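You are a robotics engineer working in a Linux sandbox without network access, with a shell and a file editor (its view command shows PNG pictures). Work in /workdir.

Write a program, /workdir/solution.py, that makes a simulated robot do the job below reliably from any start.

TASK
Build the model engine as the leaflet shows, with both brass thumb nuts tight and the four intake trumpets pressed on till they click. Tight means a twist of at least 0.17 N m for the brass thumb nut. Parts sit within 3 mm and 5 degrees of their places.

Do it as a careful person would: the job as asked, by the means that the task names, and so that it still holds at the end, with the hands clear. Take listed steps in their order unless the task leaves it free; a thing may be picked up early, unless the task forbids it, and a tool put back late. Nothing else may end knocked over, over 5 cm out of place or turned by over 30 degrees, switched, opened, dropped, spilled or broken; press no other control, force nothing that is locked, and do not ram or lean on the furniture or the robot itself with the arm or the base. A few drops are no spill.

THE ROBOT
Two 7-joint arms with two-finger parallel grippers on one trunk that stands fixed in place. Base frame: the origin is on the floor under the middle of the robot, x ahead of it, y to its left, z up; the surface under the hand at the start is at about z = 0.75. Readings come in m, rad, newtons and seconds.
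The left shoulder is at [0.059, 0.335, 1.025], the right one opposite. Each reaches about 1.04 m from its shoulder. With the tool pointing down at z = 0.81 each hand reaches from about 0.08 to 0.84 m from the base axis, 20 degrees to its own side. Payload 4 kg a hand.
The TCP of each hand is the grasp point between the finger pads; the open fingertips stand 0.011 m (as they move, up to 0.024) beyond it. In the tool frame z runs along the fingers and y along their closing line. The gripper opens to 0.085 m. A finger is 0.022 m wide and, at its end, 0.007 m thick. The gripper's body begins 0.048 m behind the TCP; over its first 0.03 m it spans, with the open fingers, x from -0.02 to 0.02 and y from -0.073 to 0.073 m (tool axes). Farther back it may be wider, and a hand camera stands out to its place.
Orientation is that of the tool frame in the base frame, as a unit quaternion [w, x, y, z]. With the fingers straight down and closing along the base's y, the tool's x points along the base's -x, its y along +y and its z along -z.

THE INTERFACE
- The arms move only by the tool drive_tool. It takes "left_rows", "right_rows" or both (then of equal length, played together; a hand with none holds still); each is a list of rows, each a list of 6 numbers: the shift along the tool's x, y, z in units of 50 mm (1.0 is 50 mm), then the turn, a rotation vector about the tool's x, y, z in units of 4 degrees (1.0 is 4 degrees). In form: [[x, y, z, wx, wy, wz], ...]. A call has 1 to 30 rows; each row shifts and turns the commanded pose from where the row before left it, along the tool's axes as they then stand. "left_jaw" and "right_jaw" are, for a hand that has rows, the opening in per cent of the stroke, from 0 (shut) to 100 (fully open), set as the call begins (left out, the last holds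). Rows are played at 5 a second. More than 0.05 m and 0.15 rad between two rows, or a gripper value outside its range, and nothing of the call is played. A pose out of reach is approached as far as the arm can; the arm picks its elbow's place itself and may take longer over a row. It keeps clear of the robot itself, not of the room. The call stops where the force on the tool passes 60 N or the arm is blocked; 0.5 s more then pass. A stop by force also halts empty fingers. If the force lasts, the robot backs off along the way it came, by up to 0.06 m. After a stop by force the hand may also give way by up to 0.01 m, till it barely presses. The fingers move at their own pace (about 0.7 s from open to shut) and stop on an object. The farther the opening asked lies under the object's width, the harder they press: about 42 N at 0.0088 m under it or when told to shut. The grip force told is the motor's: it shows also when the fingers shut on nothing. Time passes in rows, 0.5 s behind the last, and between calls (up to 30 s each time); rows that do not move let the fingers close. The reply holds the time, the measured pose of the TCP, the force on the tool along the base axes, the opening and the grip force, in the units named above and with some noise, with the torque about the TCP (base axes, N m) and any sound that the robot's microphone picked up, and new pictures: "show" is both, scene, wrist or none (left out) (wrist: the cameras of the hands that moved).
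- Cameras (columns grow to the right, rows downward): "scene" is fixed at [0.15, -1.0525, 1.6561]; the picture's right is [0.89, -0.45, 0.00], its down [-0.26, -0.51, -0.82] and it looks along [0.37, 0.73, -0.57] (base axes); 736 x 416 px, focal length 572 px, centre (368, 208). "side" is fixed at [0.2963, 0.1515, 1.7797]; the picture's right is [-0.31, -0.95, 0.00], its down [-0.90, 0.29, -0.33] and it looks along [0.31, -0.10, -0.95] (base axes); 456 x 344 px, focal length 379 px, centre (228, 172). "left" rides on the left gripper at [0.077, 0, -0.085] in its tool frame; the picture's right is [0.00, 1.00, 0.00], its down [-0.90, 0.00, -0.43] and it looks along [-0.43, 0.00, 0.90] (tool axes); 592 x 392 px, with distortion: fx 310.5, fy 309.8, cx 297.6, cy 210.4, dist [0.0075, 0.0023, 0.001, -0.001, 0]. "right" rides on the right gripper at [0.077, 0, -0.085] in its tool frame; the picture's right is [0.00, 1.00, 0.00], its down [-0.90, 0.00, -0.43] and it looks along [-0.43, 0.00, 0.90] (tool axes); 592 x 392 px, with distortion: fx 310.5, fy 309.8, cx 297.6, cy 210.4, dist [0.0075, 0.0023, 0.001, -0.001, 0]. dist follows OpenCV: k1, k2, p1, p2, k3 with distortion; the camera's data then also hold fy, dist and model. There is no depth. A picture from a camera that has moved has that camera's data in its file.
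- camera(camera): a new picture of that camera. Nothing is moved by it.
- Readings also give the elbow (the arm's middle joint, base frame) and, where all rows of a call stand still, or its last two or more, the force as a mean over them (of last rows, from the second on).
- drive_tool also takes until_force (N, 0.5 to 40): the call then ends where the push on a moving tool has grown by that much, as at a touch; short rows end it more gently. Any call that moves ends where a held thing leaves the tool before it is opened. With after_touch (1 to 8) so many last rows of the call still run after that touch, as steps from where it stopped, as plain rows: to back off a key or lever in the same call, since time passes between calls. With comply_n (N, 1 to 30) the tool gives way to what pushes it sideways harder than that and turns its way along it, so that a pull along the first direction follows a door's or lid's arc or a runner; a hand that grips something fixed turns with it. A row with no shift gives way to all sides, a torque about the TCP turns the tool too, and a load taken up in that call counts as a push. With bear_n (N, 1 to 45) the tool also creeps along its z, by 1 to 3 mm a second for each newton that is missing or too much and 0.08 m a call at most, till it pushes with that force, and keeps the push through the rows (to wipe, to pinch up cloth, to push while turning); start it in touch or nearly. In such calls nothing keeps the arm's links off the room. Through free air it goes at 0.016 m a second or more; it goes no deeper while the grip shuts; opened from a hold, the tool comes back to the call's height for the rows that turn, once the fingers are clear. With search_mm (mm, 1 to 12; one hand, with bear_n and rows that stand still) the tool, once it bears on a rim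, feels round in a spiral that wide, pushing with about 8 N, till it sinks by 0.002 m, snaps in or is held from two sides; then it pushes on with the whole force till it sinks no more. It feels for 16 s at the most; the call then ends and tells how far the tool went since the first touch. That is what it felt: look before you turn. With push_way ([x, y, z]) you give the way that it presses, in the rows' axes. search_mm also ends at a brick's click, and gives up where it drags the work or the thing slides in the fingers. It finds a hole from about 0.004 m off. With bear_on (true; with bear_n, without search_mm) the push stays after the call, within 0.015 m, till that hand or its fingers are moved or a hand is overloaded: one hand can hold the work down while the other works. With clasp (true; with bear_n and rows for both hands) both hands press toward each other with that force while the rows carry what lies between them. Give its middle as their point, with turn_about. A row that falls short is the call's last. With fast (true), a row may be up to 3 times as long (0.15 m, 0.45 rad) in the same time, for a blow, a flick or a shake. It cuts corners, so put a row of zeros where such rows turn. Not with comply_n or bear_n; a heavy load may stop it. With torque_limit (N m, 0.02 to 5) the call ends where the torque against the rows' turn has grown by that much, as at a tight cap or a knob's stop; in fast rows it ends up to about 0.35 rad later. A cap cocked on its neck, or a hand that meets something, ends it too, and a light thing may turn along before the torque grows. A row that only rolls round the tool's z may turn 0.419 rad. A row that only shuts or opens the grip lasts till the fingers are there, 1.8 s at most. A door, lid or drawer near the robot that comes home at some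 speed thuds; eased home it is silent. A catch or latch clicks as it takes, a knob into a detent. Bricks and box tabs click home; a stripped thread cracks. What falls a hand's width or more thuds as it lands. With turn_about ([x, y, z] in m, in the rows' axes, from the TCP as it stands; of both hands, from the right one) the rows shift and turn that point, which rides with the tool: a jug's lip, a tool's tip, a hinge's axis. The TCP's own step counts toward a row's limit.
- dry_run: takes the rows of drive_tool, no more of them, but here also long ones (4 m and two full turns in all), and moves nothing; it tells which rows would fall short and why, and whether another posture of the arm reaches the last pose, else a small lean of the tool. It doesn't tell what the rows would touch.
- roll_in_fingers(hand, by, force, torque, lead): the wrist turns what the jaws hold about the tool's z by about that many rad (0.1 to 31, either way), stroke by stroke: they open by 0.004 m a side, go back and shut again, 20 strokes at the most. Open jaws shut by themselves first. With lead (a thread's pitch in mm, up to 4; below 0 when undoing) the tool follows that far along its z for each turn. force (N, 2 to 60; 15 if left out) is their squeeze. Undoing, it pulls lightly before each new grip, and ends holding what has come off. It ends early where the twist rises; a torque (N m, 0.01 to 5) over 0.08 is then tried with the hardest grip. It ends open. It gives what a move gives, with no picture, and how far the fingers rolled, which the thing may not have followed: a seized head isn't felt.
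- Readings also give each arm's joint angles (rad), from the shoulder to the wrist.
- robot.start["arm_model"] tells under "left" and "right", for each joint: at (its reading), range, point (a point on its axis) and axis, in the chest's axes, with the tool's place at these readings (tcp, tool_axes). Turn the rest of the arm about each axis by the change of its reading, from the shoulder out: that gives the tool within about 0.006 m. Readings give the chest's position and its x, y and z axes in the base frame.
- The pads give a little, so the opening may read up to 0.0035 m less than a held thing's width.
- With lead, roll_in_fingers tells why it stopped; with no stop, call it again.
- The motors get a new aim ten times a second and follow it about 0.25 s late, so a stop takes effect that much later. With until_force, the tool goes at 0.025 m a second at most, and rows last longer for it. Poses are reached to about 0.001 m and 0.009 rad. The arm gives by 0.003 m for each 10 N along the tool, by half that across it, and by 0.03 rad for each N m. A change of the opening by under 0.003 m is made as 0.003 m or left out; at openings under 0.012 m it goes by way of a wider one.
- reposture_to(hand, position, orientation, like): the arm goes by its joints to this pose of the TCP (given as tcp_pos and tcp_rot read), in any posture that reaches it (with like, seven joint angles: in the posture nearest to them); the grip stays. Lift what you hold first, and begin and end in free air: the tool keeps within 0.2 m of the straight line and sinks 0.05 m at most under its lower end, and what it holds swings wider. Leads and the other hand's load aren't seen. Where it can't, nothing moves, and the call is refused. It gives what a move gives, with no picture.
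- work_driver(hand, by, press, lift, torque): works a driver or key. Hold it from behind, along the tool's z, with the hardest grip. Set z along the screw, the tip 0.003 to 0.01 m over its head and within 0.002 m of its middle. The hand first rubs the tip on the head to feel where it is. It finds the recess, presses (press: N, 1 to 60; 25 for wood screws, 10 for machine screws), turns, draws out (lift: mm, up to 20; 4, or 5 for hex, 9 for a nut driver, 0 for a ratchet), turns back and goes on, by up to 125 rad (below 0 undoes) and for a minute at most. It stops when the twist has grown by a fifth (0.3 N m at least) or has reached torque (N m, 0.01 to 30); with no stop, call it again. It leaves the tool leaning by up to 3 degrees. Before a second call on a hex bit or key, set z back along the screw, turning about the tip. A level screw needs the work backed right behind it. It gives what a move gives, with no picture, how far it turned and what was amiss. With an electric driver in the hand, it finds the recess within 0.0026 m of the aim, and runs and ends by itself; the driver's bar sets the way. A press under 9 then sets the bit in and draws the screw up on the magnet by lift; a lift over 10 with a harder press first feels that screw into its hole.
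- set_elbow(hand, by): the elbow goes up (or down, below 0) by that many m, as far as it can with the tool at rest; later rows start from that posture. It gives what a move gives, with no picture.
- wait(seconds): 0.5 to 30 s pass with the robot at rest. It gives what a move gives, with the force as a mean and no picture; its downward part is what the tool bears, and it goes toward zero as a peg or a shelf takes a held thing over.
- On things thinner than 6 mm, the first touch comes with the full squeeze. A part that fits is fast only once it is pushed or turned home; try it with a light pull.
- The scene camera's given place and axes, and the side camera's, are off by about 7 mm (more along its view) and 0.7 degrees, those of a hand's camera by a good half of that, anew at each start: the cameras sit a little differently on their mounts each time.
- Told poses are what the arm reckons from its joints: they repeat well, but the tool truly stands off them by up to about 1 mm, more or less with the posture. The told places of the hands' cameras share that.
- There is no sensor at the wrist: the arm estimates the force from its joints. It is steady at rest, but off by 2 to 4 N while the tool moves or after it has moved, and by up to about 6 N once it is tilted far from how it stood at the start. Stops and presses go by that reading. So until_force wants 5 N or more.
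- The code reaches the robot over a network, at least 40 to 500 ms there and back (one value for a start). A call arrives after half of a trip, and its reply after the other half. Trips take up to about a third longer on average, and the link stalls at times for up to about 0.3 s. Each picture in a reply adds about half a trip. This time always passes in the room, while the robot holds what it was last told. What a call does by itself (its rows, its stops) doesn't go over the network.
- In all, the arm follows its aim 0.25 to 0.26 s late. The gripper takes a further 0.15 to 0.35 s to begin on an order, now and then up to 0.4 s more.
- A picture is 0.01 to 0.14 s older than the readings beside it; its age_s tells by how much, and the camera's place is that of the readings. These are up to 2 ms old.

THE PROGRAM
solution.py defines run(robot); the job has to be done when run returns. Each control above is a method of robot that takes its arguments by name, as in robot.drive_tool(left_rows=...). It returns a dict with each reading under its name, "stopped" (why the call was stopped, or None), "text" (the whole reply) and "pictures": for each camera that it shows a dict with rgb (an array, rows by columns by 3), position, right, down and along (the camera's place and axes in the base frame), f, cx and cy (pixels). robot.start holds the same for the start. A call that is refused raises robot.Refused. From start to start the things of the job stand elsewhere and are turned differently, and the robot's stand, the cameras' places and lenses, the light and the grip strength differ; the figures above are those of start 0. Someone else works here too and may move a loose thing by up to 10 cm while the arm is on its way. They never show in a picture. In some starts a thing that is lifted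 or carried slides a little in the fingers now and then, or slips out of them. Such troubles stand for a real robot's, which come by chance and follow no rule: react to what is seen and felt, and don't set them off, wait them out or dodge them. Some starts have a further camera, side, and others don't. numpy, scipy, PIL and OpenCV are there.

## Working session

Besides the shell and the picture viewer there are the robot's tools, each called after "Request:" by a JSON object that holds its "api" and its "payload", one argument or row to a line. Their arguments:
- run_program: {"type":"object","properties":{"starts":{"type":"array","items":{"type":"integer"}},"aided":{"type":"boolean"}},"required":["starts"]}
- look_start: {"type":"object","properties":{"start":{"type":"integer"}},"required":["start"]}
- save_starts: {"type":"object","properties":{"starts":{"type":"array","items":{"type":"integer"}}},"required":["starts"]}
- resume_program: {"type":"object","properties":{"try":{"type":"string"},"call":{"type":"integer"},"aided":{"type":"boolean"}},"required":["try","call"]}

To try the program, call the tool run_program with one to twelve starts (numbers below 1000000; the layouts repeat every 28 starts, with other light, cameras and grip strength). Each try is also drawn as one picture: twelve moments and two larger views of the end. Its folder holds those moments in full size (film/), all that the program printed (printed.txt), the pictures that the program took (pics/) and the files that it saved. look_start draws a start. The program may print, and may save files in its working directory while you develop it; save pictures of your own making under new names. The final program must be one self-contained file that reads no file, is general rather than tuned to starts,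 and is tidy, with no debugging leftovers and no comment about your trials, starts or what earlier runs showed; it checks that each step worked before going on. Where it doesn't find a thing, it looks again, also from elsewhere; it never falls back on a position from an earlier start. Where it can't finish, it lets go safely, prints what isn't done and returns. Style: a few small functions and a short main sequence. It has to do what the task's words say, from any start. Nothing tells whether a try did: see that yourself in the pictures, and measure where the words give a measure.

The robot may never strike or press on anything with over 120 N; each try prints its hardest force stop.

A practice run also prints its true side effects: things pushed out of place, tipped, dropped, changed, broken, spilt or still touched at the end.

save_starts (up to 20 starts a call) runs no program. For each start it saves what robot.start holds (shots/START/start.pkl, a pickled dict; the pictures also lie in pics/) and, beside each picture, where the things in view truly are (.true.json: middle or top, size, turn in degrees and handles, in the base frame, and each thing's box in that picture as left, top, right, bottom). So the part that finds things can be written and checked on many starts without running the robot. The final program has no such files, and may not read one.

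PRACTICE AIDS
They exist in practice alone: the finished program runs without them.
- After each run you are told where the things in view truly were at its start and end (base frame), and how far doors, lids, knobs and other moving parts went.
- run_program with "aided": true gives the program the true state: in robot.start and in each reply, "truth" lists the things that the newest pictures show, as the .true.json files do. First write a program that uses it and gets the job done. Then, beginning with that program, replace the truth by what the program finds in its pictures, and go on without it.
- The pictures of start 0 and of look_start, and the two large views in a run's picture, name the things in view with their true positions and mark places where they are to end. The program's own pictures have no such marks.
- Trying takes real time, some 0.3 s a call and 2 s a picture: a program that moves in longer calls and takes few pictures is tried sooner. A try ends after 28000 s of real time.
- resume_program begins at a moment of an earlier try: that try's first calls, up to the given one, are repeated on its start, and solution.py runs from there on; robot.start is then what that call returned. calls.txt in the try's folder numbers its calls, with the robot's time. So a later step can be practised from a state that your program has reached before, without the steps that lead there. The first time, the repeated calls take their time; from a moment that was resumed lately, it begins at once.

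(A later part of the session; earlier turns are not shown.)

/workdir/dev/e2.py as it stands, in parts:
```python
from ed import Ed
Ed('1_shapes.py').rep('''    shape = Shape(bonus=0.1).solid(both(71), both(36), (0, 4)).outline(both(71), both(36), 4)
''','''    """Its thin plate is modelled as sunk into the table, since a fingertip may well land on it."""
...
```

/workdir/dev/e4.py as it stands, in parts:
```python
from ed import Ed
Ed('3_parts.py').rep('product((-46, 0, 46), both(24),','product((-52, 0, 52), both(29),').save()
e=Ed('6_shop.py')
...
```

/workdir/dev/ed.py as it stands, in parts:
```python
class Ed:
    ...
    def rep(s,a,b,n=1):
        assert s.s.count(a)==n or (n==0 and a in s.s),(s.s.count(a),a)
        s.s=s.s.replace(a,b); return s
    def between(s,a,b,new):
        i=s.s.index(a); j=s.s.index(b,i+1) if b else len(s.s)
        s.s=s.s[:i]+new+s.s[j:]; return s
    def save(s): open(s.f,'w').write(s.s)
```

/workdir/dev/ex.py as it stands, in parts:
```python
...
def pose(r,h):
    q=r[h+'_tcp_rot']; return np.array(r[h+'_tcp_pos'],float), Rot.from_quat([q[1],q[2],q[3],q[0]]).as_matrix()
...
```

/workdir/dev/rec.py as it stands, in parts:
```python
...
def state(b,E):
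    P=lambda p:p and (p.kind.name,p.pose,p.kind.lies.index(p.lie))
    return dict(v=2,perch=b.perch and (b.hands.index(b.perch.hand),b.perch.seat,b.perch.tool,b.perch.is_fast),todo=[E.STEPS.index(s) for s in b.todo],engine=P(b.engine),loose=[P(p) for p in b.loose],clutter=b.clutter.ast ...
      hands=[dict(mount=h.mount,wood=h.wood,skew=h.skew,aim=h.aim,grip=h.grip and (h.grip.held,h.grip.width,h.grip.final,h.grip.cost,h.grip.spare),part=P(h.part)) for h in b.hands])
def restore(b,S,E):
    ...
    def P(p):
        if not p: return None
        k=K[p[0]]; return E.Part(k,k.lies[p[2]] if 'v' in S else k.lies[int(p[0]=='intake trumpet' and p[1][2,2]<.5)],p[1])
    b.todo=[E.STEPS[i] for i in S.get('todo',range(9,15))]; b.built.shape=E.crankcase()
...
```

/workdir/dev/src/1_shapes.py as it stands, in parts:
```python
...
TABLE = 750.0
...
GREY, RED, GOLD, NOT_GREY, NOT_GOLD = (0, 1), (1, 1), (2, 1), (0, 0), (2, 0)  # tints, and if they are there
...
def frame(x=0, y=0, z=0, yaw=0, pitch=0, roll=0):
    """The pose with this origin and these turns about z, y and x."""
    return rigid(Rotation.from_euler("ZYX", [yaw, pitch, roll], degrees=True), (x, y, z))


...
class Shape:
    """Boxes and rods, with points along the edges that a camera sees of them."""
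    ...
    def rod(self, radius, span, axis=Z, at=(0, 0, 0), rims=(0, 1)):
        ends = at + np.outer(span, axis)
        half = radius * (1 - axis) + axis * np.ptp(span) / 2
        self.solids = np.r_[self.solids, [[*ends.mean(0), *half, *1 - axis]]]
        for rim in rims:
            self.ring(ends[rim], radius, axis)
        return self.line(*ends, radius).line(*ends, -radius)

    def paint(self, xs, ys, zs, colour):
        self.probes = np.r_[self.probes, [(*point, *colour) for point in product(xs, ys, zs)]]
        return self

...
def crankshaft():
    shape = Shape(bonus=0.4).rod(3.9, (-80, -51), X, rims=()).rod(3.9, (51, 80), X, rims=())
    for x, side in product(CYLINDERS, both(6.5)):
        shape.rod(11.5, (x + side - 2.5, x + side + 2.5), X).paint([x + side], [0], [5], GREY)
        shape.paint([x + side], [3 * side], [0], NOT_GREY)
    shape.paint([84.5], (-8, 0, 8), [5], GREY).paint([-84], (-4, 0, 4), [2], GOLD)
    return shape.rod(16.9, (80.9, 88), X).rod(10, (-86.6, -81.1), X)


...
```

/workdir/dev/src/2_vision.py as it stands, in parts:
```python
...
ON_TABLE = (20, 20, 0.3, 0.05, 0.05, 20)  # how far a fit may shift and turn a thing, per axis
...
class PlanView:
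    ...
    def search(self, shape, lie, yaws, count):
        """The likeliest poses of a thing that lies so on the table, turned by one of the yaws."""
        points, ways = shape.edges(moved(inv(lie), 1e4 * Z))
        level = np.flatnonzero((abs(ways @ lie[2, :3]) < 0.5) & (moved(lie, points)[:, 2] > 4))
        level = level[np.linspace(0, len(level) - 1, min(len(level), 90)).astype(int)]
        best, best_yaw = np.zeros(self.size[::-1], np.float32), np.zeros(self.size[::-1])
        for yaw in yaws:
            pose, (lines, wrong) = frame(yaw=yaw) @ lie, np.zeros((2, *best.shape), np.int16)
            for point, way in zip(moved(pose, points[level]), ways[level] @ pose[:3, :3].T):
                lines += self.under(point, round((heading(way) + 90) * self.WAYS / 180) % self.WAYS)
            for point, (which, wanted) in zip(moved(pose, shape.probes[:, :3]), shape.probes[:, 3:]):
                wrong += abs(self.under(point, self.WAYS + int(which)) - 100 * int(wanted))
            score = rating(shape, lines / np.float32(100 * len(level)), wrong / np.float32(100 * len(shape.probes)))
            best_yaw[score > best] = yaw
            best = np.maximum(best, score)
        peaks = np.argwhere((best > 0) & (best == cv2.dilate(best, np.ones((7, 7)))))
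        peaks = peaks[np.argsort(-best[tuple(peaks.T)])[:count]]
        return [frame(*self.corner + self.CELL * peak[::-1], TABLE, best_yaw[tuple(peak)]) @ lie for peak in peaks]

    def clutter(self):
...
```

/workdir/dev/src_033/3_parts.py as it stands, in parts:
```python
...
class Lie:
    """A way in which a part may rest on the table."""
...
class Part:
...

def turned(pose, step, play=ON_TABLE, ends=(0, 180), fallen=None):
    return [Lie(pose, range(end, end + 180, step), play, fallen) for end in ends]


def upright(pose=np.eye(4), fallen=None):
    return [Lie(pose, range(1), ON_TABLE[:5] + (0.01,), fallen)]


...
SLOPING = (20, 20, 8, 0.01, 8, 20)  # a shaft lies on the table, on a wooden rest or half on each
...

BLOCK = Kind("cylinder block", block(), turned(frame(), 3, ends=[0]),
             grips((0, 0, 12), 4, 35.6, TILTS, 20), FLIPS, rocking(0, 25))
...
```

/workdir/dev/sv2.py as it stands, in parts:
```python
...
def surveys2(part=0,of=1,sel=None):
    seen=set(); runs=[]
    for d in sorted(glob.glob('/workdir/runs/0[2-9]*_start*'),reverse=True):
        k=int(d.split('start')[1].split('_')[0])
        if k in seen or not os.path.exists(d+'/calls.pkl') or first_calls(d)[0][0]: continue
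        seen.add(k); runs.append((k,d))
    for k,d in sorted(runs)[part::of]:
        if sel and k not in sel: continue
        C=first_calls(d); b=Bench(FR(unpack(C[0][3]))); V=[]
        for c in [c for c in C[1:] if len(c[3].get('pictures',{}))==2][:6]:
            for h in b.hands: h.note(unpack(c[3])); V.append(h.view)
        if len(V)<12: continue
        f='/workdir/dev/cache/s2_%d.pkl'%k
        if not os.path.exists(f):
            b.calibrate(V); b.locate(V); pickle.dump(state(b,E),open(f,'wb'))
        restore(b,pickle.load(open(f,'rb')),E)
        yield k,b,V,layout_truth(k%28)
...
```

```bash
cd /workdir/dev; cp -r src src_033b; cat > /tmp/e1.py <<'EOF'
import sys; sys.path.insert(0,'/workdir/dev')
from ed import Ed
Ed('1_shapes.py').rep('Shape(bonus=0.4).rod(3.9','Shape(bonus=0.2).rod(3.9').rep('.paint([-84], (-4, 0, 4), [2], GOLD)','.paint((-85, -84, -83), (-4, 0, 4), [2], GOLD)').save()
e=Ed('2_vision.py')
e.rep('''        """The likeliest poses of a thing that lies so on the table, turned by one of the yaws."""''',
'''        """The likeliest poses of a thing that lies so on the table, turned by one of the yaws.
        If those go all round, each place is given both ways round, as the two look much alike."""''')
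e.rep('''        return [frame(*self.corner + self.CELL * peak[::-1], TABLE, best_yaw[tuple(peak)]) @ lie for peak in peaks]
''','''        return [frame(*self.corner + self.CELL * peak[::-1], TABLE, best_yaw[tuple(peak)] + flip) @ lie
                for peak in peaks for flip in range(0, max(yaws) + 1, 180)]
''').save()
e=Ed('3_parts.py')
e.between('def turned(','def upright(','''def turned(pose, step, play=ON_TABLE, span=360, fallen=None):
    return [Lie(pose, range(0, span, step), play, fallen)]


''')
e.rep('ends=[0]','span=180',3)
e.rep('''turned(frame(z=5.8), 4, span=180) + [Lie(frame(z=z), range(0, 180, 4), SLOPING) for z in (11, 19)],''',
'''[Lie(frame(z=z), range(0, 180, 4), play) for z, play in ((5.8, ON_TABLE), (11, SLOPING), (19, SLOPING))],''')
e.save()
e=Ed('/workdir/dev/rec.py')
e.rep("return dict(v=2,","return dict(v=3,")
e.rep("k=K[p[0]]; return E.Part(k,k.lies[p[2]] if 'v' in S else k.lies[int(p[0]=='intake trumpet' and p[1][2,2]<.5)],p[1])",
"k=K[p[0]]; return E.Part(k,k.lies[p[2]] if S.get('v')==3 else min(k.lies,key=lambda l:abs(l.pose[2,3]+750-p[1][2,3])+30*abs(l.pose[2,2]-p[1][2,2])),p[1])")
e.save()
EOF
python /tmp/e1.py; python build.py; grep -n "turned(" src/*.py; (python sv2.py 0 > /tmp/sv_0.txt 2>&1 &); (python sv2.py 1 > /tmp/sv_1.txt 2>&1 &) ; sleep 120; cat /tmp/sv_0.txt /tmp/sv_1.txt
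```

```text
src/3_parts.py:79:def turned(pose, step, play=ON_TABLE, span=360, fallen=None):
src/3_parts.py:109:BLOCK = Kind("cylinder block", block(), turned(frame(), 3, span=180),
src/3_parts.py:111:HEAD = Kind("cylinder head", head(), turned(frame(), 3),
src/3_parts.py:113:COVER = Kind("cam cover", cover(), turned(frame(), 3, span=180),
src/3_parts.py:116:                  turned(frame(z=13.5, pitch=-2.4), 3, SLOPING) + turned(frame(z=24), 3, SLOPING),
src/3_parts.py:125:             upright() + turned(LYING, 10, fallen=fallen_liner(True)) + upright(frame(z=28, pitch=180), fallen_liner(False)),
src/3_parts.py:132:TRUMPET = Kind("intake trumpet", trumpet(), upright() + turned(TOPPLED, 10),
src/3_parts.py:138:REST = Kind("shafts' rest", shaft_rest(), turned(frame(), 3))
src/6_shop.py:27:        self.built = Kind("engine", crankcase(), turned(frame(), 3))  # as far as it stands
28(0) block 94/35 cover 82/12  head 57/24 crank 56/19 shaft 69/40 umpet 65/14 liner 55/21 b nut 78/24 rest
30(2) block 85/37 cover 75/26  head 51/22 crank 62/16 shaft 86/35 umpet 53/23 liner 48/15 b nut 63/21 rest
32(4) block 92/40 cover 77/20  head 54/22 crank 58/18 shaft 57/40 umpet 60/13 liner 41/16 b nut 44/25 rest
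34(6) block 89/41 cover 77/14  head 48/23 crank 61/19 shaft 80/40 umpet 51/19 liner 59/13 b nut 79/19 rest
36(8) block 86/46 cover 80/12  head 48/20 crank 51/19 shaft 78/37 umpet 42/23 liner 46/ 9 b nut 82/20 rest
29(1) block 87/37 cover 81/ 0  head 54/17 crank 61/16 shaft 65/37 umpet 47/22 liner 41/13 b nut 74/21 rest
31(3) block 77/35 cover 70/15  head 44/17 crank 49/18 shaft 69/42 umpet 44/20 liner 38/19 b nut 71/19 rest
33(5) block 80/37 cover 88/14  head 55/20 crank 54/20 shaft 77/37 umpet 53/18 liner 44/21 b nut 43/23 rest
35(7) block 94/36 cover 77/10  head 49/17 crank 65/19 shaft 85/37 umpet 59/17 liner 42/15 b nut 59/17 rest
37(9) block 88/39 cover 86/13  head 55/21 crank 63/21 shaft 82/45 umpet 40/10 liner 40/20 b nut 77/22 rest
```

```bash
sleep 380; cat /tmp/sv_0.txt /tmp/sv_1.txt; pgrep -f sv2.py
```

```text
28(0) block 94/35 cover 82/12  head 57/24 crank 56/19 shaft 69/40 umpet 65/14 liner 55/21 b nut 78/24 rest
30(2) block 85/37 cover 75/26  head 51/22 crank 62/16 shaft 86/35 umpet 53/23 liner 48/15 b nut 63/21 rest
32(4) block 92/40 cover 77/20  head 54/22 crank 58/18 shaft 57/40 umpet 60/13 liner 41/16 b nut 44/25 rest
34(6) block 89/41 cover 77/14  head 48/23 crank 61/19 shaft 80/40 umpet 51/19 liner 59/13 b nut 79/19 rest
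36(8) block 86/46 cover 80/12  head 48/20 crank 51/19 shaft 78/37 umpet 42/23 liner 46/ 9 b nut 82/20 rest
38(10) block 83/37 cover 80/20  head 53/20 crank 56/16 shaft 64/37 umpet 53/18 liner 34/17 b nut 85/23 rest
40(12) block 88/40 cover 82/14  head 55/21 crank 60/18 shaft 65/39 umpet 70/20 liner 47/18 b nut 47/22 rest
42(14) block 92/38 cover 83/13  head 57/21 crank 61/19 shaft 74/39 umpet 52/21 liner 47/20 b nut 76/21 rest
44(16) block 83/35 cover 69/13  head 51/20 crank 59/20 shaft 72/40 umpet 51/13 liner 50/13 b nut 78/22 rest
46(18) block 86/40 cover 79/13  head 53/22 crank 59/19 shaft 88/40 umpet 43/14 liner 38/16 b nut 86/22 rest
48(20) block 86/31 cover 73/14  head 50/23 crank 47/19 shaft 83/40 umpet 42/14 liner 48/25 b nut 69/26 rest
50(22) block 90/34 cover 82/13  head 56/22 crank 62/20 shaft 83/39 umpet 52/ 9 liner 48/20 b nut 75/25 rest
52(24) block 91/36 cover 84/ 8  head 53/21 crank 55/21 shaft 69/45 umpet 32/10 liner 42/13 b nut 74/17 rest
54(26) block 88/33 cover 87/13  head 51/23 crank 49/19 shaft 61/42 umpet 33/17 liner 50/21 b nut 66/20 rest
59(3) block 79/35 cover 81/ 7  head 47/22 crank 55/19 shaft 76/42 umpet 52/16 liner 39/13 b nut 64/16 rest
72(16) block 84/35 cover 78/ 0  head 51/22 crank 59/18 shaft 71/39 umpet 50/14 liner 41/15 b nut 68/19 rest
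74(18) block 80/42 cover 71/11  head 52/20 crank 55/20 shaft 67/38 umpet 36/18 liner 37/16 b nut 78/23 rest
76(20) block 87/29 cover 75/ 0  head 42/19 crank 41/19 shaft 59/61 umpet 37/12 liner 44/19 b nut 76/26 rest
80(24) block 93/35 cover 77/11  head 52/19 crank 63/19 shaft 73/42 umpet 33/ 9 liner 48/14 b nut 65/19 rest
82(26) block 90/33 cover 85/19  head 54/21 crank 57/18 shaft 82/38 umpet 47/14 liner 52/17 b nut 42/23 rest
29(1) block 87/37 cover 81/ 0  head 54/17 crank 61/16 shaft 65/37 umpet 47/22 liner 41/13 b nut 74/21 rest
31(3) block 77/35 cover 70/15  head 44/17 crank 49/18 shaft 69/42 umpet 44/20 liner 38/19 b nut 71/19 rest
33(5) block 80/37 cover 88/14  head 55/20 crank 54/20 shaft 77/37 umpet 53/18 liner 44/21 b nut 43/23 rest
35(7) block 94/36 cover 77/10  head 49/17 crank 65/19 shaft 85/37 umpet 59/17 liner 42/15 b nut 59/17 rest
37(9) block 88/39 cover 86/13  head 55/21 crank 63/21 shaft 82/45 umpet 40/10 liner 40/20 b nut 77/22 rest
39(11) block 76/36 cover 76/26  head 56/18 crank 55/19 shaft 79/42 umpet 56/24 liner 47/11 b nut 81/21 rest
41(13) block 87/34 cover 91/ 0  head 60/12 crank 49/15 shaft 60/42 umpet 36/13 liner 54/11 b nut 46/27 rest
43(15) block 84/41 cover 81/14  head 51/20 crank 58/14 shaft 80/38 umpet 27/28 liner 48/13 b nut 53/16 rest
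45(17) block 91/45 cover 65/10  head 52/15 crank 52/17 shaft 81/38 umpet 41/17 liner 47/13 b nut 58/19 rest
47(19) block 83/39 cover 61/13  head 54/22 crank 57/20 shaft 73/36 umpet 46/ 8 liner 48/19 b nut 70/29 rest
49(21) block 87/33 cover 71/ 0  head 51/20 crank 42/21 shaft 56/36 umpet 41/10 liner 43/18 b nut 76/23 rest
51(23) block 88/38 cover 66/14  head 51/17 crank 53/20 shaft 90/39 umpet 44/17 liner 51/20 b nut 77/23 rest
53(25) block 91/37 cover 75/13  head 51/21 crank 46/22 shaft 75/40 umpet 44/17 liner 48/21 b nut 63/21 rest
55(27) block 86/39 cover 76/12  head 52/20 crank 58/20 shaft 75/38 umpet 34/ 6 liner 54/20 b nut 58/28 rest
62(6) block 95/41 cover 86/ 0  head 49/22 crank 59/15 shaft 66/40 umpet 62/36 liner 54/17 b nut 68/21 rest
73(17) block 91/42 cover 74/10  head 50/13 crank 52/16 shaft 76/52 umpet 37/17 liner 44/22 b nut 74/21 rest
75(19) block 83/38 cover 62/15  head 52/19 crank 51/20 shaft 60/41 umpet 44/10 liner 55/19 b nut 67/23 rest
77(21) block 82/33 cover 65/23  head 53/11 crank 53/21 shaft 55/39 umpet 40/14 liner 48/15 b nut 75/21 rest
81(25) block 92/37 cover 81/15  head 56/23 crank 60/21 shaft 81/38 umpet 43/15 liner 34/19 b nut 42/19 rest
83(27) block 87/41 cover 76/13  head 53/21 crank 62/19 shaft 75/41 umpet 36/ 7 liner 50/14 b nut 60/28 rest
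```

```bash
cd /workdir/dev; cp -r src src_034
```

```text
(no output)
```

Request:
{"api": "run_program", "payload": {
  "starts": [100,102,108,110,111,104]
}}

```text
start 100: the program ran to its end; ended at 1120 s after 450 calls; force stops 0; side effects: none; picture: runs/034_start100/film.png
truly, at the start (base frame, m): engine crankcase middle [0.601, 0.037, 0.82], turned -94.0 degrees; crankshaft middle [0.726, 0.043, 0.775], turned -91.0 degrees; cylinder block middle [0.457, 0.218, 0.77], turned -71.0 degrees; cylinder liner middle [0.567, 0.192, 0.764], turned 2.0 degrees; cylinder liner middle [0.66, 0.293, 0.764], turned 18.0 degrees; cylinder liner middle [0.787, 0.234, 0.764], turned -33.0 degrees; cylinder liner middle [0.486, 0.095, 0.764], turned -88.0 degrees; cylinder head middle [0.368, -0.154, 0.767], turned 8.0 degrees; camshaft middle [0.671, -0.128, 0.757], turned -26.0 degrees; cam cover middle [0.72, 0.23, 0.762], turned -90.0 degrees; brass thumb nut middle [0.579, -0.298, 0.757], turned 11.0 degrees; brass thumb nut middle [0.723, -0.313, 0.757], turned 75.0 degrees; intake trumpet middle [0.68, -0.236, 0.76], turned 72.0 degrees; intake trumpet middle [0.417, -0.046, 0.76], turned -174.0 degrees; intake trumpet middle [0.5, -0.097, 0.76], turned 41.0 degrees; intake trumpet middle [0.468, 0.043, 0.76], turned 130.0 degrees
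truly, at the end (base frame, m): engine crankcase middle [0.601, 0.037, 0.82], turned -94.0 degrees; crankshaft middle [0.601, 0.036, 0.789], turned -94.0 degrees; cylinder block middle [0.601, 0.037, 0.814], turned -94.0 degrees; cylinder liner middle [0.603, 0.051, 0.82], turned -35.0 degrees; cylinder liner middle [0.601, 0.023, 0.82], turned -37.0 degrees; cylinder liner middle [0.599, -0.005, 0.82], turned -86.0 degrees; cylinder liner middle [0.604, 0.078, 0.82], turned -121.0 degrees; cylinder head middle [0.591, 0.037, 0.85], turned -94.0 degrees; camshaft middle [0.602, 0.037, 0.864], turned -94.0 degrees; cam cover middle [0.601, 0.037, 0.866], turned -94.0 degrees; brass thumb nut middle [0.616, 0.104, 0.885], turned 35.0 degrees; brass thumb nut middle [0.587, -0.031, 0.885], turned 81.0 degrees; intake trumpet middle [0.57, -0.003, 0.875], turned 40.0 degrees; intake trumpet middle [0.576, 0.081, 0.875], turned -144.0 degrees; intake trumpet middle [0.574, 0.053, 0.875], turned 48.0 degrees; intake trumpet middle [0.572, 0.025, 0.875], turned 147.0 degrees

start 102: the program ran to its end; ended at 1038 s after 427 calls; force stops 0; side effects: none; picture: runs/034_start102/film.png
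truly, at the start (base frame, m): engine crankcase middle [0.606, 0.006, 0.82], turned -83.0 degrees; crankshaft middle [0.742, 0.038, 0.775], turned -86.0 degrees; cylinder block middle [0.583, 0.213, 0.77], turned -88.0 degrees; cylinder liner middle [0.431, 0.183, 0.764], turned 157.0 degrees; cylinder liner middle [0.64, 0.317, 0.764], turned -67.0 degrees; cylinder liner middle [0.43, 0.242, 0.764], turned -44.0 degrees; cylinder liner middle [0.421, 0.049, 0.764], turned -114.0 degrees; cylinder head middle [0.42, -0.189, 0.767], turned -165.0 degrees; camshaft middle [0.496, 0.073, 0.757], turned -111.0 degrees; cam cover middle [0.716, 0.269, 0.762], turned -111.0 degrees; brass thumb nut middle [0.459, -0.028, 0.757], turned 4.0 degrees; brass thumb nut middle [0.591, -0.167, 0.757], turned -174.0 degrees; intake trumpet middle [0.774, -0.285, 0.76], turned -75.0 degrees; intake trumpet middle [0.644, -0.195, 0.76], turned -83.0 degrees; intake trumpet middle [0.742, -0.13, 0.76], turned -162.0 degrees; intake trumpet middle [0.497, -0.093, 0.76], turned 72.0 degrees
truly, at the end (base frame, m): engine crankcase middle [0.606, 0.006, 0.82], turned -83.0 degrees; crankshaft middle [0.605, 0.005, 0.789], turned -83.0 degrees; cylinder block middle [0.605, 0.006, 0.814], turned -83.0 degrees; cylinder liner middle [0.6, 0.048, 0.82], turned 150.0 degrees; cylinder liner middle [0.61, -0.036, 0.82], turned -78.0 degrees; cylinder liner middle [0.603, 0.02, 0.82], turned -66.0 degrees; cylinder liner middle [0.607, -0.008, 0.82], turned -170.0 degrees; cylinder head middle [0.595, 0.004, 0.85], turned -83.0 degrees; camshaft middle [0.606, 0.006, 0.864], turned -83.0 degrees; cam cover middle [0.605, 0.005, 0.866], turned -83.0 degrees; brass thumb nut middle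 [0.607, 0.074, 0.885], turned -20.0 degrees; brass thumb nut middle [0.604, -0.063, 0.885], turned 153.0 degrees; intake trumpet middle [0.582, -0.04, 0.875], turned 53.0 degrees; intake trumpet middle [0.571, 0.044, 0.875], turned -23.0 degrees; intake trumpet middle [0.575, 0.016, 0.875], turned 158.0 degrees; intake trumpet middle [0.578, -0.012, 0.875], turned 35.0 degrees

start 108: the program ran to its end; ended at 838 s after 299 calls; force stops 0; side effects: none; picture: runs/034_start108/film.png
truly, at the start (base frame, m): engine crankcase middle [0.595, 0.051, 0.82], turned -90.0 degrees; crankshaft middle [0.76, 0.08, 0.775], turned -87.0 degrees; cylinder block middle [0.604, 0.268, 0.77], turned 75.0 degrees; cylinder liner middle [0.441, 0.228, 0.764], turned -148.0 degrees; cylinder liner middle [0.491, 0.299, 0.764], turned -139.0 degrees; cylinder liner middle [0.445, 0.411, 0.764], turned 175.0 degrees; cylinder liner middle [0.471, 0.058, 0.764], turned 34.0 degrees; cylinder head middle [0.566, -0.153, 0.767], turned -88.0 degrees; camshaft middle [0.66, -0.202, 0.757], turned -126.0 degrees; cam cover middle [0.712, 0.32, 0.762], turned -112.0 degrees; brass thumb nut middle [0.724, -0.098, 0.757], turned -177.0 degrees; brass thumb nut middle [0.749, -0.046, 0.757], turned 143.0 degrees; intake trumpet middle [0.466, -0.042, 0.76], turned 94.0 degrees; intake trumpet middle [0.401, -0.175, 0.76], turned -111.0 degrees; intake trumpet middle [0.65, -0.098, 0.76], turned -101.0 degrees; intake trumpet middle [0.494, -0.092, 0.76], turned 72.0 degrees
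truly, at the end (base frame, m): engine crankcase middle [0.595, 0.051, 0.82], turned -90.0 degrees; crankshaft middle [0.595, 0.051, 0.789], turned -90.0 degrees; cylinder block middle [0.605, 0.268, 0.77], turned 78.0 degrees; cylinder liner middle [0.441, 0.228, 0.764], turned -148.0 degrees; cylinder liner middle [0.596, 0.092, 0.815], turned -177.0 degrees; cylinder liner middle [0.445, 0.411, 0.764], turned 175.0 degrees; cylinder liner middle [0.471, 0.058, 0.764], turned 34.0 degrees; cylinder head middle [0.566, -0.153, 0.767], turned -88.0 degrees; camshaft middle [0.66, -0.202, 0.757], turned -126.0 degrees; cam cover middle [0.712, 0.32, 0.762], turned -112.0 degrees; brass thumb nut middle [0.724, -0.098, 0.757], turned -177.0 degrees; brass thumb nut middle [0.749, -0.046, 0.757], turned 143.0 degrees; intake trumpet middle [0.466, -0.042, 0.76], turned 94.0 degrees; intake trumpet middle [0.401, -0.175, 0.76], turned -111.0 degrees; intake trumpet middle [0.65, -0.098, 0.76], turned -101.0 degrees; intake trumpet middle [0.494, -0.092, 0.76], turned 72.0 degrees

start 110: the program ran to its end; ended at 1199 s after 459 calls; force stops 0; side effects: none; picture: runs/034_start110/film.png
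truly, at the start (base frame, m): engine crankcase middle [0.52, -0.099, 0.82], turned 151.0 degrees; crankshaft middle [0.722, -0.099, 0.775], turned -106.0 degrees; cylinder block middle [0.593, 0.174, 0.77], turned -98.0 degrees; cylinder liner middle [0.527, 0.038, 0.764], turned 127.0 degrees; cylinder liner middle [0.788, 0.222, 0.764], turned -165.0 degrees; cylinder liner middle [0.613, 0.062, 0.764], turned 157.0 degrees; cylinder liner middle [0.466, 0.084, 0.764], turned 140.0 degrees; cylinder head middle [0.465, -0.307, 0.767], turned -98.0 degrees; camshaft middle [0.686, -0.088, 0.769], turned -106.0 degrees; cam cover middle [0.689, 0.154, 0.762], turned -75.0 degrees; brass thumb nut middle [0.861, -0.338, 0.757], turned 10.0 degrees; brass thumb nut middle [0.684, -0.36, 0.757], turned -30.0 degrees; intake trumpet middle [0.729, -0.298, 0.76], turned 74.0 degrees; intake trumpet middle [0.549, -0.227, 0.76], turned -67.0 degrees; intake trumpet middle [0.602, -0.328, 0.76], turned 76.0 degrees; intake trumpet middle [0.629, -0.237, 0.76], turned 178.0 degrees
truly, at the end (base frame, m): engine crankcase middle [0.52, -0.1, 0.82], turned 150.0 degrees; crankshaft middle [0.519, -0.099, 0.789], turned 150.0 degrees; cylinder block middle [0.52, -0.1, 0.814], turned -29.0 degrees; cylinder liner middle [0.557, -0.12, 0.82], turned 151.0 degrees; cylinder liner middle [0.483, -0.079, 0.82], turned -180.0 degrees; cylinder liner middle [0.508, -0.092, 0.82], turned 177.0 degrees; cylinder liner middle [0.533, -0.107, 0.82], turned 142.0 degrees; cylinder head middle [0.525, -0.091, 0.85], turned 151.0 degrees; camshaft middle [0.52, -0.099, 0.864], turned -29.0 degrees; cam cover middle [0.52, -0.099, 0.866], turned -29.0 degrees; brass thumb nut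 middle [0.466, -0.058, 0.885], turned 74.0 degrees; brass thumb nut middle [0.574, -0.142, 0.885], turned -34.0 degrees; intake trumpet middle [0.498, -0.054, 0.875], turned 76.0 degrees; intake trumpet middle [0.571, -0.095, 0.875], turned -57.0 degrees; intake trumpet middle [0.547, -0.081, 0.875], turned -103.0 degrees; intake trumpet middle [0.522, -0.068, 0.875], turned -120.0 degrees

start 111: the program ran to its end; ended at 1316 s after 488 calls; force stops 0; side effects: none; picture: runs/034_start111/film.png
truly, at the start (base frame, m): engine crankcase middle [0.573, 0.014, 0.82], turned -94.0 degrees; crankshaft middle [0.731, 0.029, 0.775], turned -86.0 degrees; cylinder block middle [0.541, 0.213, 0.77], turned 96.0 degrees; cylinder liner middle [0.608, 0.294, 0.764], turned -4.0 degrees; cylinder liner middle [0.437, 0.124, 0.764], turned -70.0 degrees; cylinder liner middle [0.608, 0.167, 0.764], turned -37.0 degrees; cylinder liner middle [0.46, 0.044, 0.764], turned -80.0 degrees; cylinder head middle [0.6, -0.219, 0.767], turned -72.0 degrees; camshaft middle [0.667, -0.037, 0.756], turned 90.0 degrees; cam cover middle [0.748, 0.247, 0.762], turned 93.0 degrees; brass thumb nut middle [0.747, -0.1, 0.757], turned -49.0 degrees; brass thumb nut middle [0.698, -0.12, 0.757], turned 6.0 degrees; intake trumpet middle [0.823, -0.303, 0.76], turned 29.0 degrees; intake trumpet middle [0.756, -0.175, 0.76], turned 114.0 degrees; intake trumpet middle [0.451, -0.044, 0.76], turned 77.0 degrees; intake trumpet middle [0.765, -0.267, 0.76], turned 9.0 degrees
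truly, at the end (base frame, m): engine crankcase middle [0.574, 0.014, 0.82], turned -94.0 degrees; crankshaft middle [0.574, 0.013, 0.789], turned -93.0 degrees; cylinder block middle [0.574, 0.015, 0.814], turned 86.0 degrees; cylinder liner middle [0.576, 0.056, 0.82], turned -96.0 degrees; cylinder liner middle [0.571, -0.027, 0.82], turned -88.0 degrees; cylinder liner middle [0.575, 0.029, 0.82], turned -99.0 degrees; cylinder head middle [0.564, 0.015, 0.85], turned -94.0 degrees; camshaft middle [0.574, 0.014, 0.864], turned 86.0 degrees; cam cover middle [0.574, 0.014, 0.866], turned 86.0 degrees; brass thumb nut middle [0.559, -0.053, 0.885], turned 13.0 degrees; brass thumb nut middle [0.588, 0.081, 0.885], turned -2.0 degrees; intake trumpet middle [0.542, -0.026, 0.875], turned 42.0 degrees; intake trumpet middle [0.546, 0.03, 0.875], turned -154.0 degrees; intake trumpet middle [0.548, 0.058, 0.875], turned 162.0 degrees; intake trumpet middle [0.544, 0.002, 0.875], turned 47.0 degrees; racing seat middle [0.52, 0.48, 0.766], turned -90.0 degrees

start 104: the program ran to its end; ended at 1254 s after 446 calls; force stops 0; side effects: none; picture: runs/034_start104/film.png
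truly, at the start (base frame, m): engine crankcase middle [0.51, -0.142, 0.82], turned 4.0 degrees; crankshaft middle [0.71, -0.082, 0.775], turned -90.0 degrees; cylinder block middle [0.47, 0.115, 0.77], turned 121.0 degrees; cylinder liner middle [0.64, 0.118, 0.764], turned -49.0 degrees; cylinder liner middle [0.741, 0.131, 0.764], turned 5.0 degrees; cylinder liner middle [0.651, 0.047, 0.764], turned -106.0 degrees; cylinder liner middle [0.652, -0.203, 0.764], turned -13.0 degrees; cylinder head middle [0.46, -0.298, 0.767], turned -162.0 degrees; camshaft middle [0.642, -0.117, 0.756], turned 88.0 degrees; cam cover middle [0.761, 0.217, 0.762], turned 12.0 degrees; brass thumb nut middle [0.687, -0.336, 0.757], turned 83.0 degrees; brass thumb nut middle [0.694, -0.256, 0.757], turned -35.0 degrees; intake trumpet middle [0.749, -0.253, 0.76], turned 160.0 degrees; intake trumpet middle [0.851, -0.338, 0.76], turned -100.0 degrees; intake trumpet middle [0.712, -0.423, 0.76], turned 129.0 degrees; intake trumpet middle [0.598, -0.305, 0.76], turned 98.0 degrees
truly, at the end (base frame, m): engine crankcase middle [0.51, -0.142, 0.82], turned 4.0 degrees; crankshaft middle [0.511, -0.142, 0.789], turned 4.0 degrees; cylinder block middle [0.509, -0.142, 0.814], turned 4.0 degrees; cylinder liner middle [0.495, -0.143, 0.82], turned -66.0 degrees; cylinder liner middle [0.552, -0.139, 0.82], turned 54.0 degrees; cylinder liner middle [0.523, -0.141, 0.82], turned -12.0 degrees; cylinder liner middle [0.467, -0.145, 0.82], turned 17.0 degrees; cylinder head middle [0.51, -0.153, 0.85], turned 3.0 degrees; camshaft middle [0.51, -0.142, 0.864], turned 3.0 degrees; cam cover middle [0.509, -0.142, 0.866], turned 4.0 degrees; brass thumb nut middle [0.441, -0.136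, 0.885], turned 71.0 degrees; brass thumb nut middle [0.578, -0.148, 0.885], turned -44.0 degrees; intake trumpet middle [0.526, -0.17, 0.875], turned 78.0 degrees; intake trumpet middle [0.553, -0.169, 0.875], turned 91.0 degrees; intake trumpet middle [0.47, -0.174, 0.875], turned -158.0 degrees; intake trumpet middle [0.498, -0.172, 0.875], turned 122.0 degrees
```

```bash
cd /workdir; cut -c1-190 runs/034_start108/log.txt | head -90; for r in 100 102 110 111 104; do echo == $r; grep "PRINT\|!!\|LOCATE" runs/034_start$r/log.txt | cut -c1-200; done
```

```text
   9   28 LOCATE 24s engine [595.2 51.1 -90.3] {'block': 1, 'cover': 1, ' head': 1, 'shaft': 2, ' rest': 1, 'b nut': 2, 'umpet': 4, 'liner': 4}
  11   61 PLAN crankshaft l cost 9 from [760.3 79.7 24.8] tilt 20 -> seat tilt 0 0.5s J56 [19.0 72.0]
  12   66   spot 55/55/47/47/22/22/11/11 m 10 [-0.4 -1.2 -0.2 0.0 -0.0 -0.1]
  16   74   took w 23.5
  17   77    TEXT: stopped in row 11 (left hand): the held thing left the tool; the commanded pose is now the measured one | heard: thud
  17   77 PRINT Trouble: the crankshaft slipped out of the fingers
  25   95 LOCATE 24s engine [595.0 51.1 -90.3] {'block': 1, 'cover': 1, ' head': 1, ' rest': 1, 'b nut': 2, 'umpet': 4, 'shaft': 1, 'liner': 4}
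  27  127   eng 81 [-0.3 -0.5 0.0 0.0]
  27  127   SEATED 0.2 crankshaft 56/56/28 [0.2 0.2 0.6 0.0 -0.2 0.0]
  28  127 PLAN cylinder block l cost 3 from [603.9 267.8 0.5] tilt 0 -> seat tilt 0 0.3s J56 [11.4 68.5]
  29  131   spot 36/36/42/42/80/80/34/34 m 35 [0.2 0.1 -0.0 0.0 -0.0 -0.1]
  34  139   took w 36.0
  35  141    TEXT: stopped in row 4 (left hand): the held thing left the tool; the commanded pose is now the measured one | 
  35  141 PRINT Trouble: the cylinder block slipped out of the fingers
  44  161 LOCATE 23s engine [595.0 51.0 -90.3] {'block': 1, 'cover': 1, ' head': 1, ' rest': 1, 'b nut': 2, 'shaft': 1, 'umpet': 4, 'liner': 4}
  46  192   eng 73 [-0.4 -0.6 -0.1 0.1]
  46  192   NOT SEATED 1.3 cylinder block 37/32/27 [-0.1 0.1 -4.6 -0.0 -0.4 -0.1]
  52  201   pressed True
  52  201   eng 67 [-0.7 -0.0 0.0 -0.1]
  52  201   SEATED 0.2 cylinder block 33/30/27 [-0.7 0.0 -0.8 0.0 -0.2 0.1]
  53  201 PLAN cylinder liner l cost 6 from [490.8 298.5 -0.0] tilt 10 -> seat tilt 10 0.5s J56 [13.2 69.8]
  54  206   spot 60/60/60/60/60/60 m 42 [-0.6 0.0 0.0 -0.0 0.0 0.0]
  58  212   took w 23.1
  59  216   held 4/66/11/54/15/13/42/16 [-0.1 -0.1 -0.5 -0.1 0.3 -0.0] w 23.1
  59  216   eng 48 [0.6 0.2 -0.0 0.0]
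  61  220   lower left -0.0 [-42.8 -0.1 89.7] F [-0.1 -1.0 1.6] 
  62  222   held 13/58/13/44/10/15/42/11 [0.0 -0.0 0.0 0.0 0.1 0.0] w 23.1
  62  222   eng 45 [0.1 0.1 0.0 -0.0]
  67  228   lower left -0.3 [-42.2 0.4 67.6] F [0.0 -0.1 0.7] 
  69  231   eng 48 [0.1 -0.1 -0.1 0.0]
  69  231   NOT SEATED inf cylinder liner 0/24/19 [-0.2 0.3 5.1 -0.1 -0.3 0.0]
  75  241   pressed True
  75  241   eng 47 [-0.1 -0.0 -0.1 -0.0]
  75  241   NOT SEATED inf cylinder liner 0/25/19 [0.1 0.1 4.2 -0.1 0.2 -0.0]
  76  244   eng 42 [0.5 0.1 0.1 0.0]
  76  244   NOT SEATED inf cylinder liner 0/0/12 [-0.1 -0.2 8.8 0.3 -0.3 -0.0]
  82  253   pressed True
  82  253   eng 47 [-0.5 -0.5 -0.2 -0.0]
  82  253   NOT SEATED inf cylinder liner 0/31/21 [0.1 0.2 4.1 -0.2 0.3 -0.0]
  83  256   eng 45 [0.7 0.5 0.2 -0.0]
  83  256   NOT SEATED inf cylinder liner 0/6/11 [0.4 0.4 -4.3 -0.6 0.9 0.0]
  89  265   pressed True
  89  265   eng 48 [-0.8 -0.1 -0.1 -0.0]
  89  265   NOT SEATED inf cylinder liner 0/26/22 [0.0 -0.0 4.2 0.0 -0.1 -0.0]
  89  265    !! secure the cylinder liner is not home in its seat [48.1 0.0 26.6 22.8] [43.0]
  89  265 PRINT Trouble: the cylinder liner is not home in its seat
  98  286 LOCATE 21s engine [595.0 51.0 -90.3] {'cover': 1, ' head': 1, ' rest': 1, 'b nut': 2, 'umpet': 4, 'shaft': 1, 'liner': 3}
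 100  315   eng 49 [-0.6 -0.2 -0.2 0.0]
 100  315   NOT SEATED inf cylinder liner 0/29/17 [0.0 0.1 4.2 -0.1 0.0 -0.0]
 105  324   pressed True
 105  324   eng 48 [0.2 -0.3 -0.2 0.0]
 105  324   NOT SEATED inf cylinder liner 0/25/16 [0.0 0.0 4.8 -0.0 0.0 -0.0]
 106  326   eng 42 [-0.0 0.2 -0.1 -0.0]
 106  326   NOT SEATED inf cylinder liner 0/11/8 [0.7 0.3 -3.7 -0.6 1.1 -0.0]
 111  335   pressed True
 111  335   eng 47 [-0.2 -0.1 -0.2 0.0]
 111  335   NOT SEATED inf cylinder liner 0/23/15 [-0.0 0.0 4.3 0.0 -0.1 -0.0]
 112  338   eng 45 [0.5 -0.1 0.1 -0.0]
 112  338   NOT SEATED inf cylinder liner 0/0/6 [0.4 0.3 -3.6 -0.5 0.8 0.0]
 117  347   pressed True
 117  347   eng 47 [-0.3 -0.2 -0.1 0.0]
 117  347   NOT SEATED inf cylinder liner 0/20/18 [0.0 0.1 4.5 -0.1 0.1 -0.0]
 117  347    !! secure the cylinder liner is not home in its seat [47.5 0.0 20.9 18.3] [22.1]
 117  347 PRINT Trouble: the cylinder liner is not home in its seat
 134  386 LOCATE 33s engine [595.3 51.2 -90.2] {'cover': 1, ' head': 1, ' rest': 1, 'b nut': 2, 'umpet': 4, 'shaft': 1, 'liner': 3}
 136  423   eng 48 [-0.1 -0.7 -0.1 -0.0]
 136  423   NOT SEATED inf cylinder liner 0/28/17 [0.1 0.1 4.6 -0.2 0.2 -0.0]
 141  432   pressed True
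 141  432   eng 47 [-0.2 0.2 -0.1 0.0]
 141  432   NOT SEATED inf cylinder liner 0/23/18 [0.0 0.1 4.6 -0.1 0.1 -0.0]
 142  435   eng 42 [-0.1 0.1 -0.1 -0.0]
 142  435   NOT SEATED inf cylinder liner 0/0/8 [0.6 0.4 -4.2 -0.6 1.0 -0.0]
 149  447   pressed True
 149  447   eng 47 [-0.1 -0.4 -0.1 0.0]
 149  447   NOT SEATED inf cylinder liner 0/20/19 [-0.2 0.2 6.2 -0.0 -0.2 -0.0]
 150  450   eng 45 [0.7 0.1 0.1 -0.0]
 150  450   NOT SEATED inf cylinder liner 0/6/15 [-0.2 0.8 10.4 -0.6 0.3 -0.0]
 155  458   pressed True
 155  458   eng 49 [-0.6 0.0 0.0 0.0]
 155  458   NOT SEATED inf cylinder liner 0/26/13 [0.0 0.1 4.5 -0.1 0.0 -0.0]
 155  458    !! secure the cylinder liner is not home in its seat [49.2 0.0 26.0 13.8] [19.3]
 155  458 PRINT Trouble: the cylinder liner is not home in its seat
 172  495 LOCATE 40s engine [595.1 51.2 -90.3] {'cover': 1, ' head': 1, ' rest': 1, 'b nut': 2, 'umpet': 4, 'shaft': 1, 'liner': 3}
 174  533   eng 48 [-0.4 -0.5 -0.3 0.1]
 174  533   NOT SEATED inf cylinder liner 0/25/12 [0.2 -0.1 3.3 -0.1 0.3 0.0]
 183  546   pressed True
 183  546   eng 48 [0.0 0.1 -0.2 -0.0]
 183  546   NOT SEATED inf cylinder liner 0/22/16 [-0.1 0.2 5.6 -0.0 -0.1 0.0]
 184  549   eng 42 [0.3 0.3 -0.1 -0.0]
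 184  549   NOT SEATED inf cylinder liner 0/0/11 [0.7 0.3 -3.9 -0.7 1.1 -0.0]
== 100
   8   13 LOCATE 23s engine [600.5 35.9 -93.7] {'block': 1, 'cover': 1, ' head': 1, 'shaft': 2, ' rest': 1, 'b nut': 2, 'umpet': 4, 'liner': 4}
 136  247    !! take the fingers did not find the camshaft [] [44.3]
 136  247 PRINT Trouble: the fingers did not find the camshaft
 145  264 LOCATE 21s engine [600.7 35.9 -93.8] {'cover': 1, ' rest': 1, 'b nut': 2, 'umpet': 4, 'shaft': 1}
 450 1120 PRINT The engine is built.
== 102
   8   13 LOCATE 23s engine [606.5 6.6 -83.0] {'block': 1, 'cover': 1, ' head': 1, 'shaft': 2, ' rest': 1, 'b nut': 2, 'umpet': 4, 'liner': 4}
 427 1038 PRINT The engine is built.
== 110
   8   13 LOCATE 23s engine [520.9 -99.6 151.0] {'block': 1, 'cover': 1, ' head': 1, 'shaft': 2, ' rest': 1, 'b nut': 2, 'umpet': 4, 'liner': 4}
 157  312    !! take the cam cover slipped out of the fingers [] [48.9]
 157  312 PRINT Trouble: the cam cover slipped out of the fingers
 166  330 LOCATE 21s engine [520.7 -99.4 151.0] {'cover': 1, ' rest': 1, 'b nut': 2, 'umpet': 4}
 459 1199 PRINT The engine is built.
== 111
   8   17 LOCATE 25s engine [572.8 13.5 -93.5] {'block': 1, 'cover': 1, ' head': 1, 'shaft': 2, ' rest': 1, 'b nut': 2, 'umpet': 4, 'liner': 4}
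 105  227    !! take the fingers did not find the cylinder liner [] [-0.6]
 105  227 PRINT Trouble: the fingers did not find the cylinder liner
 114  248 LOCATE 24s engine [572.9 13.7 -93.4] {'cover': 1, ' head': 1, ' rest': 1, 'shaft': 1, 'umpet': 4, 'b nut': 2, 'liner': 2}
 488 1315 PRINT The engine is built.
== 104
   8   16 LOCATE 24s engine [511.7 -141.8 3.8] {'block': 1, 'cover': 1, ' head': 1, 'shaft': 2, ' rest': 1, 'b nut': 2, 'umpet': 4, 'liner': 4}
 446 1254 PRINT The engine is built.
```

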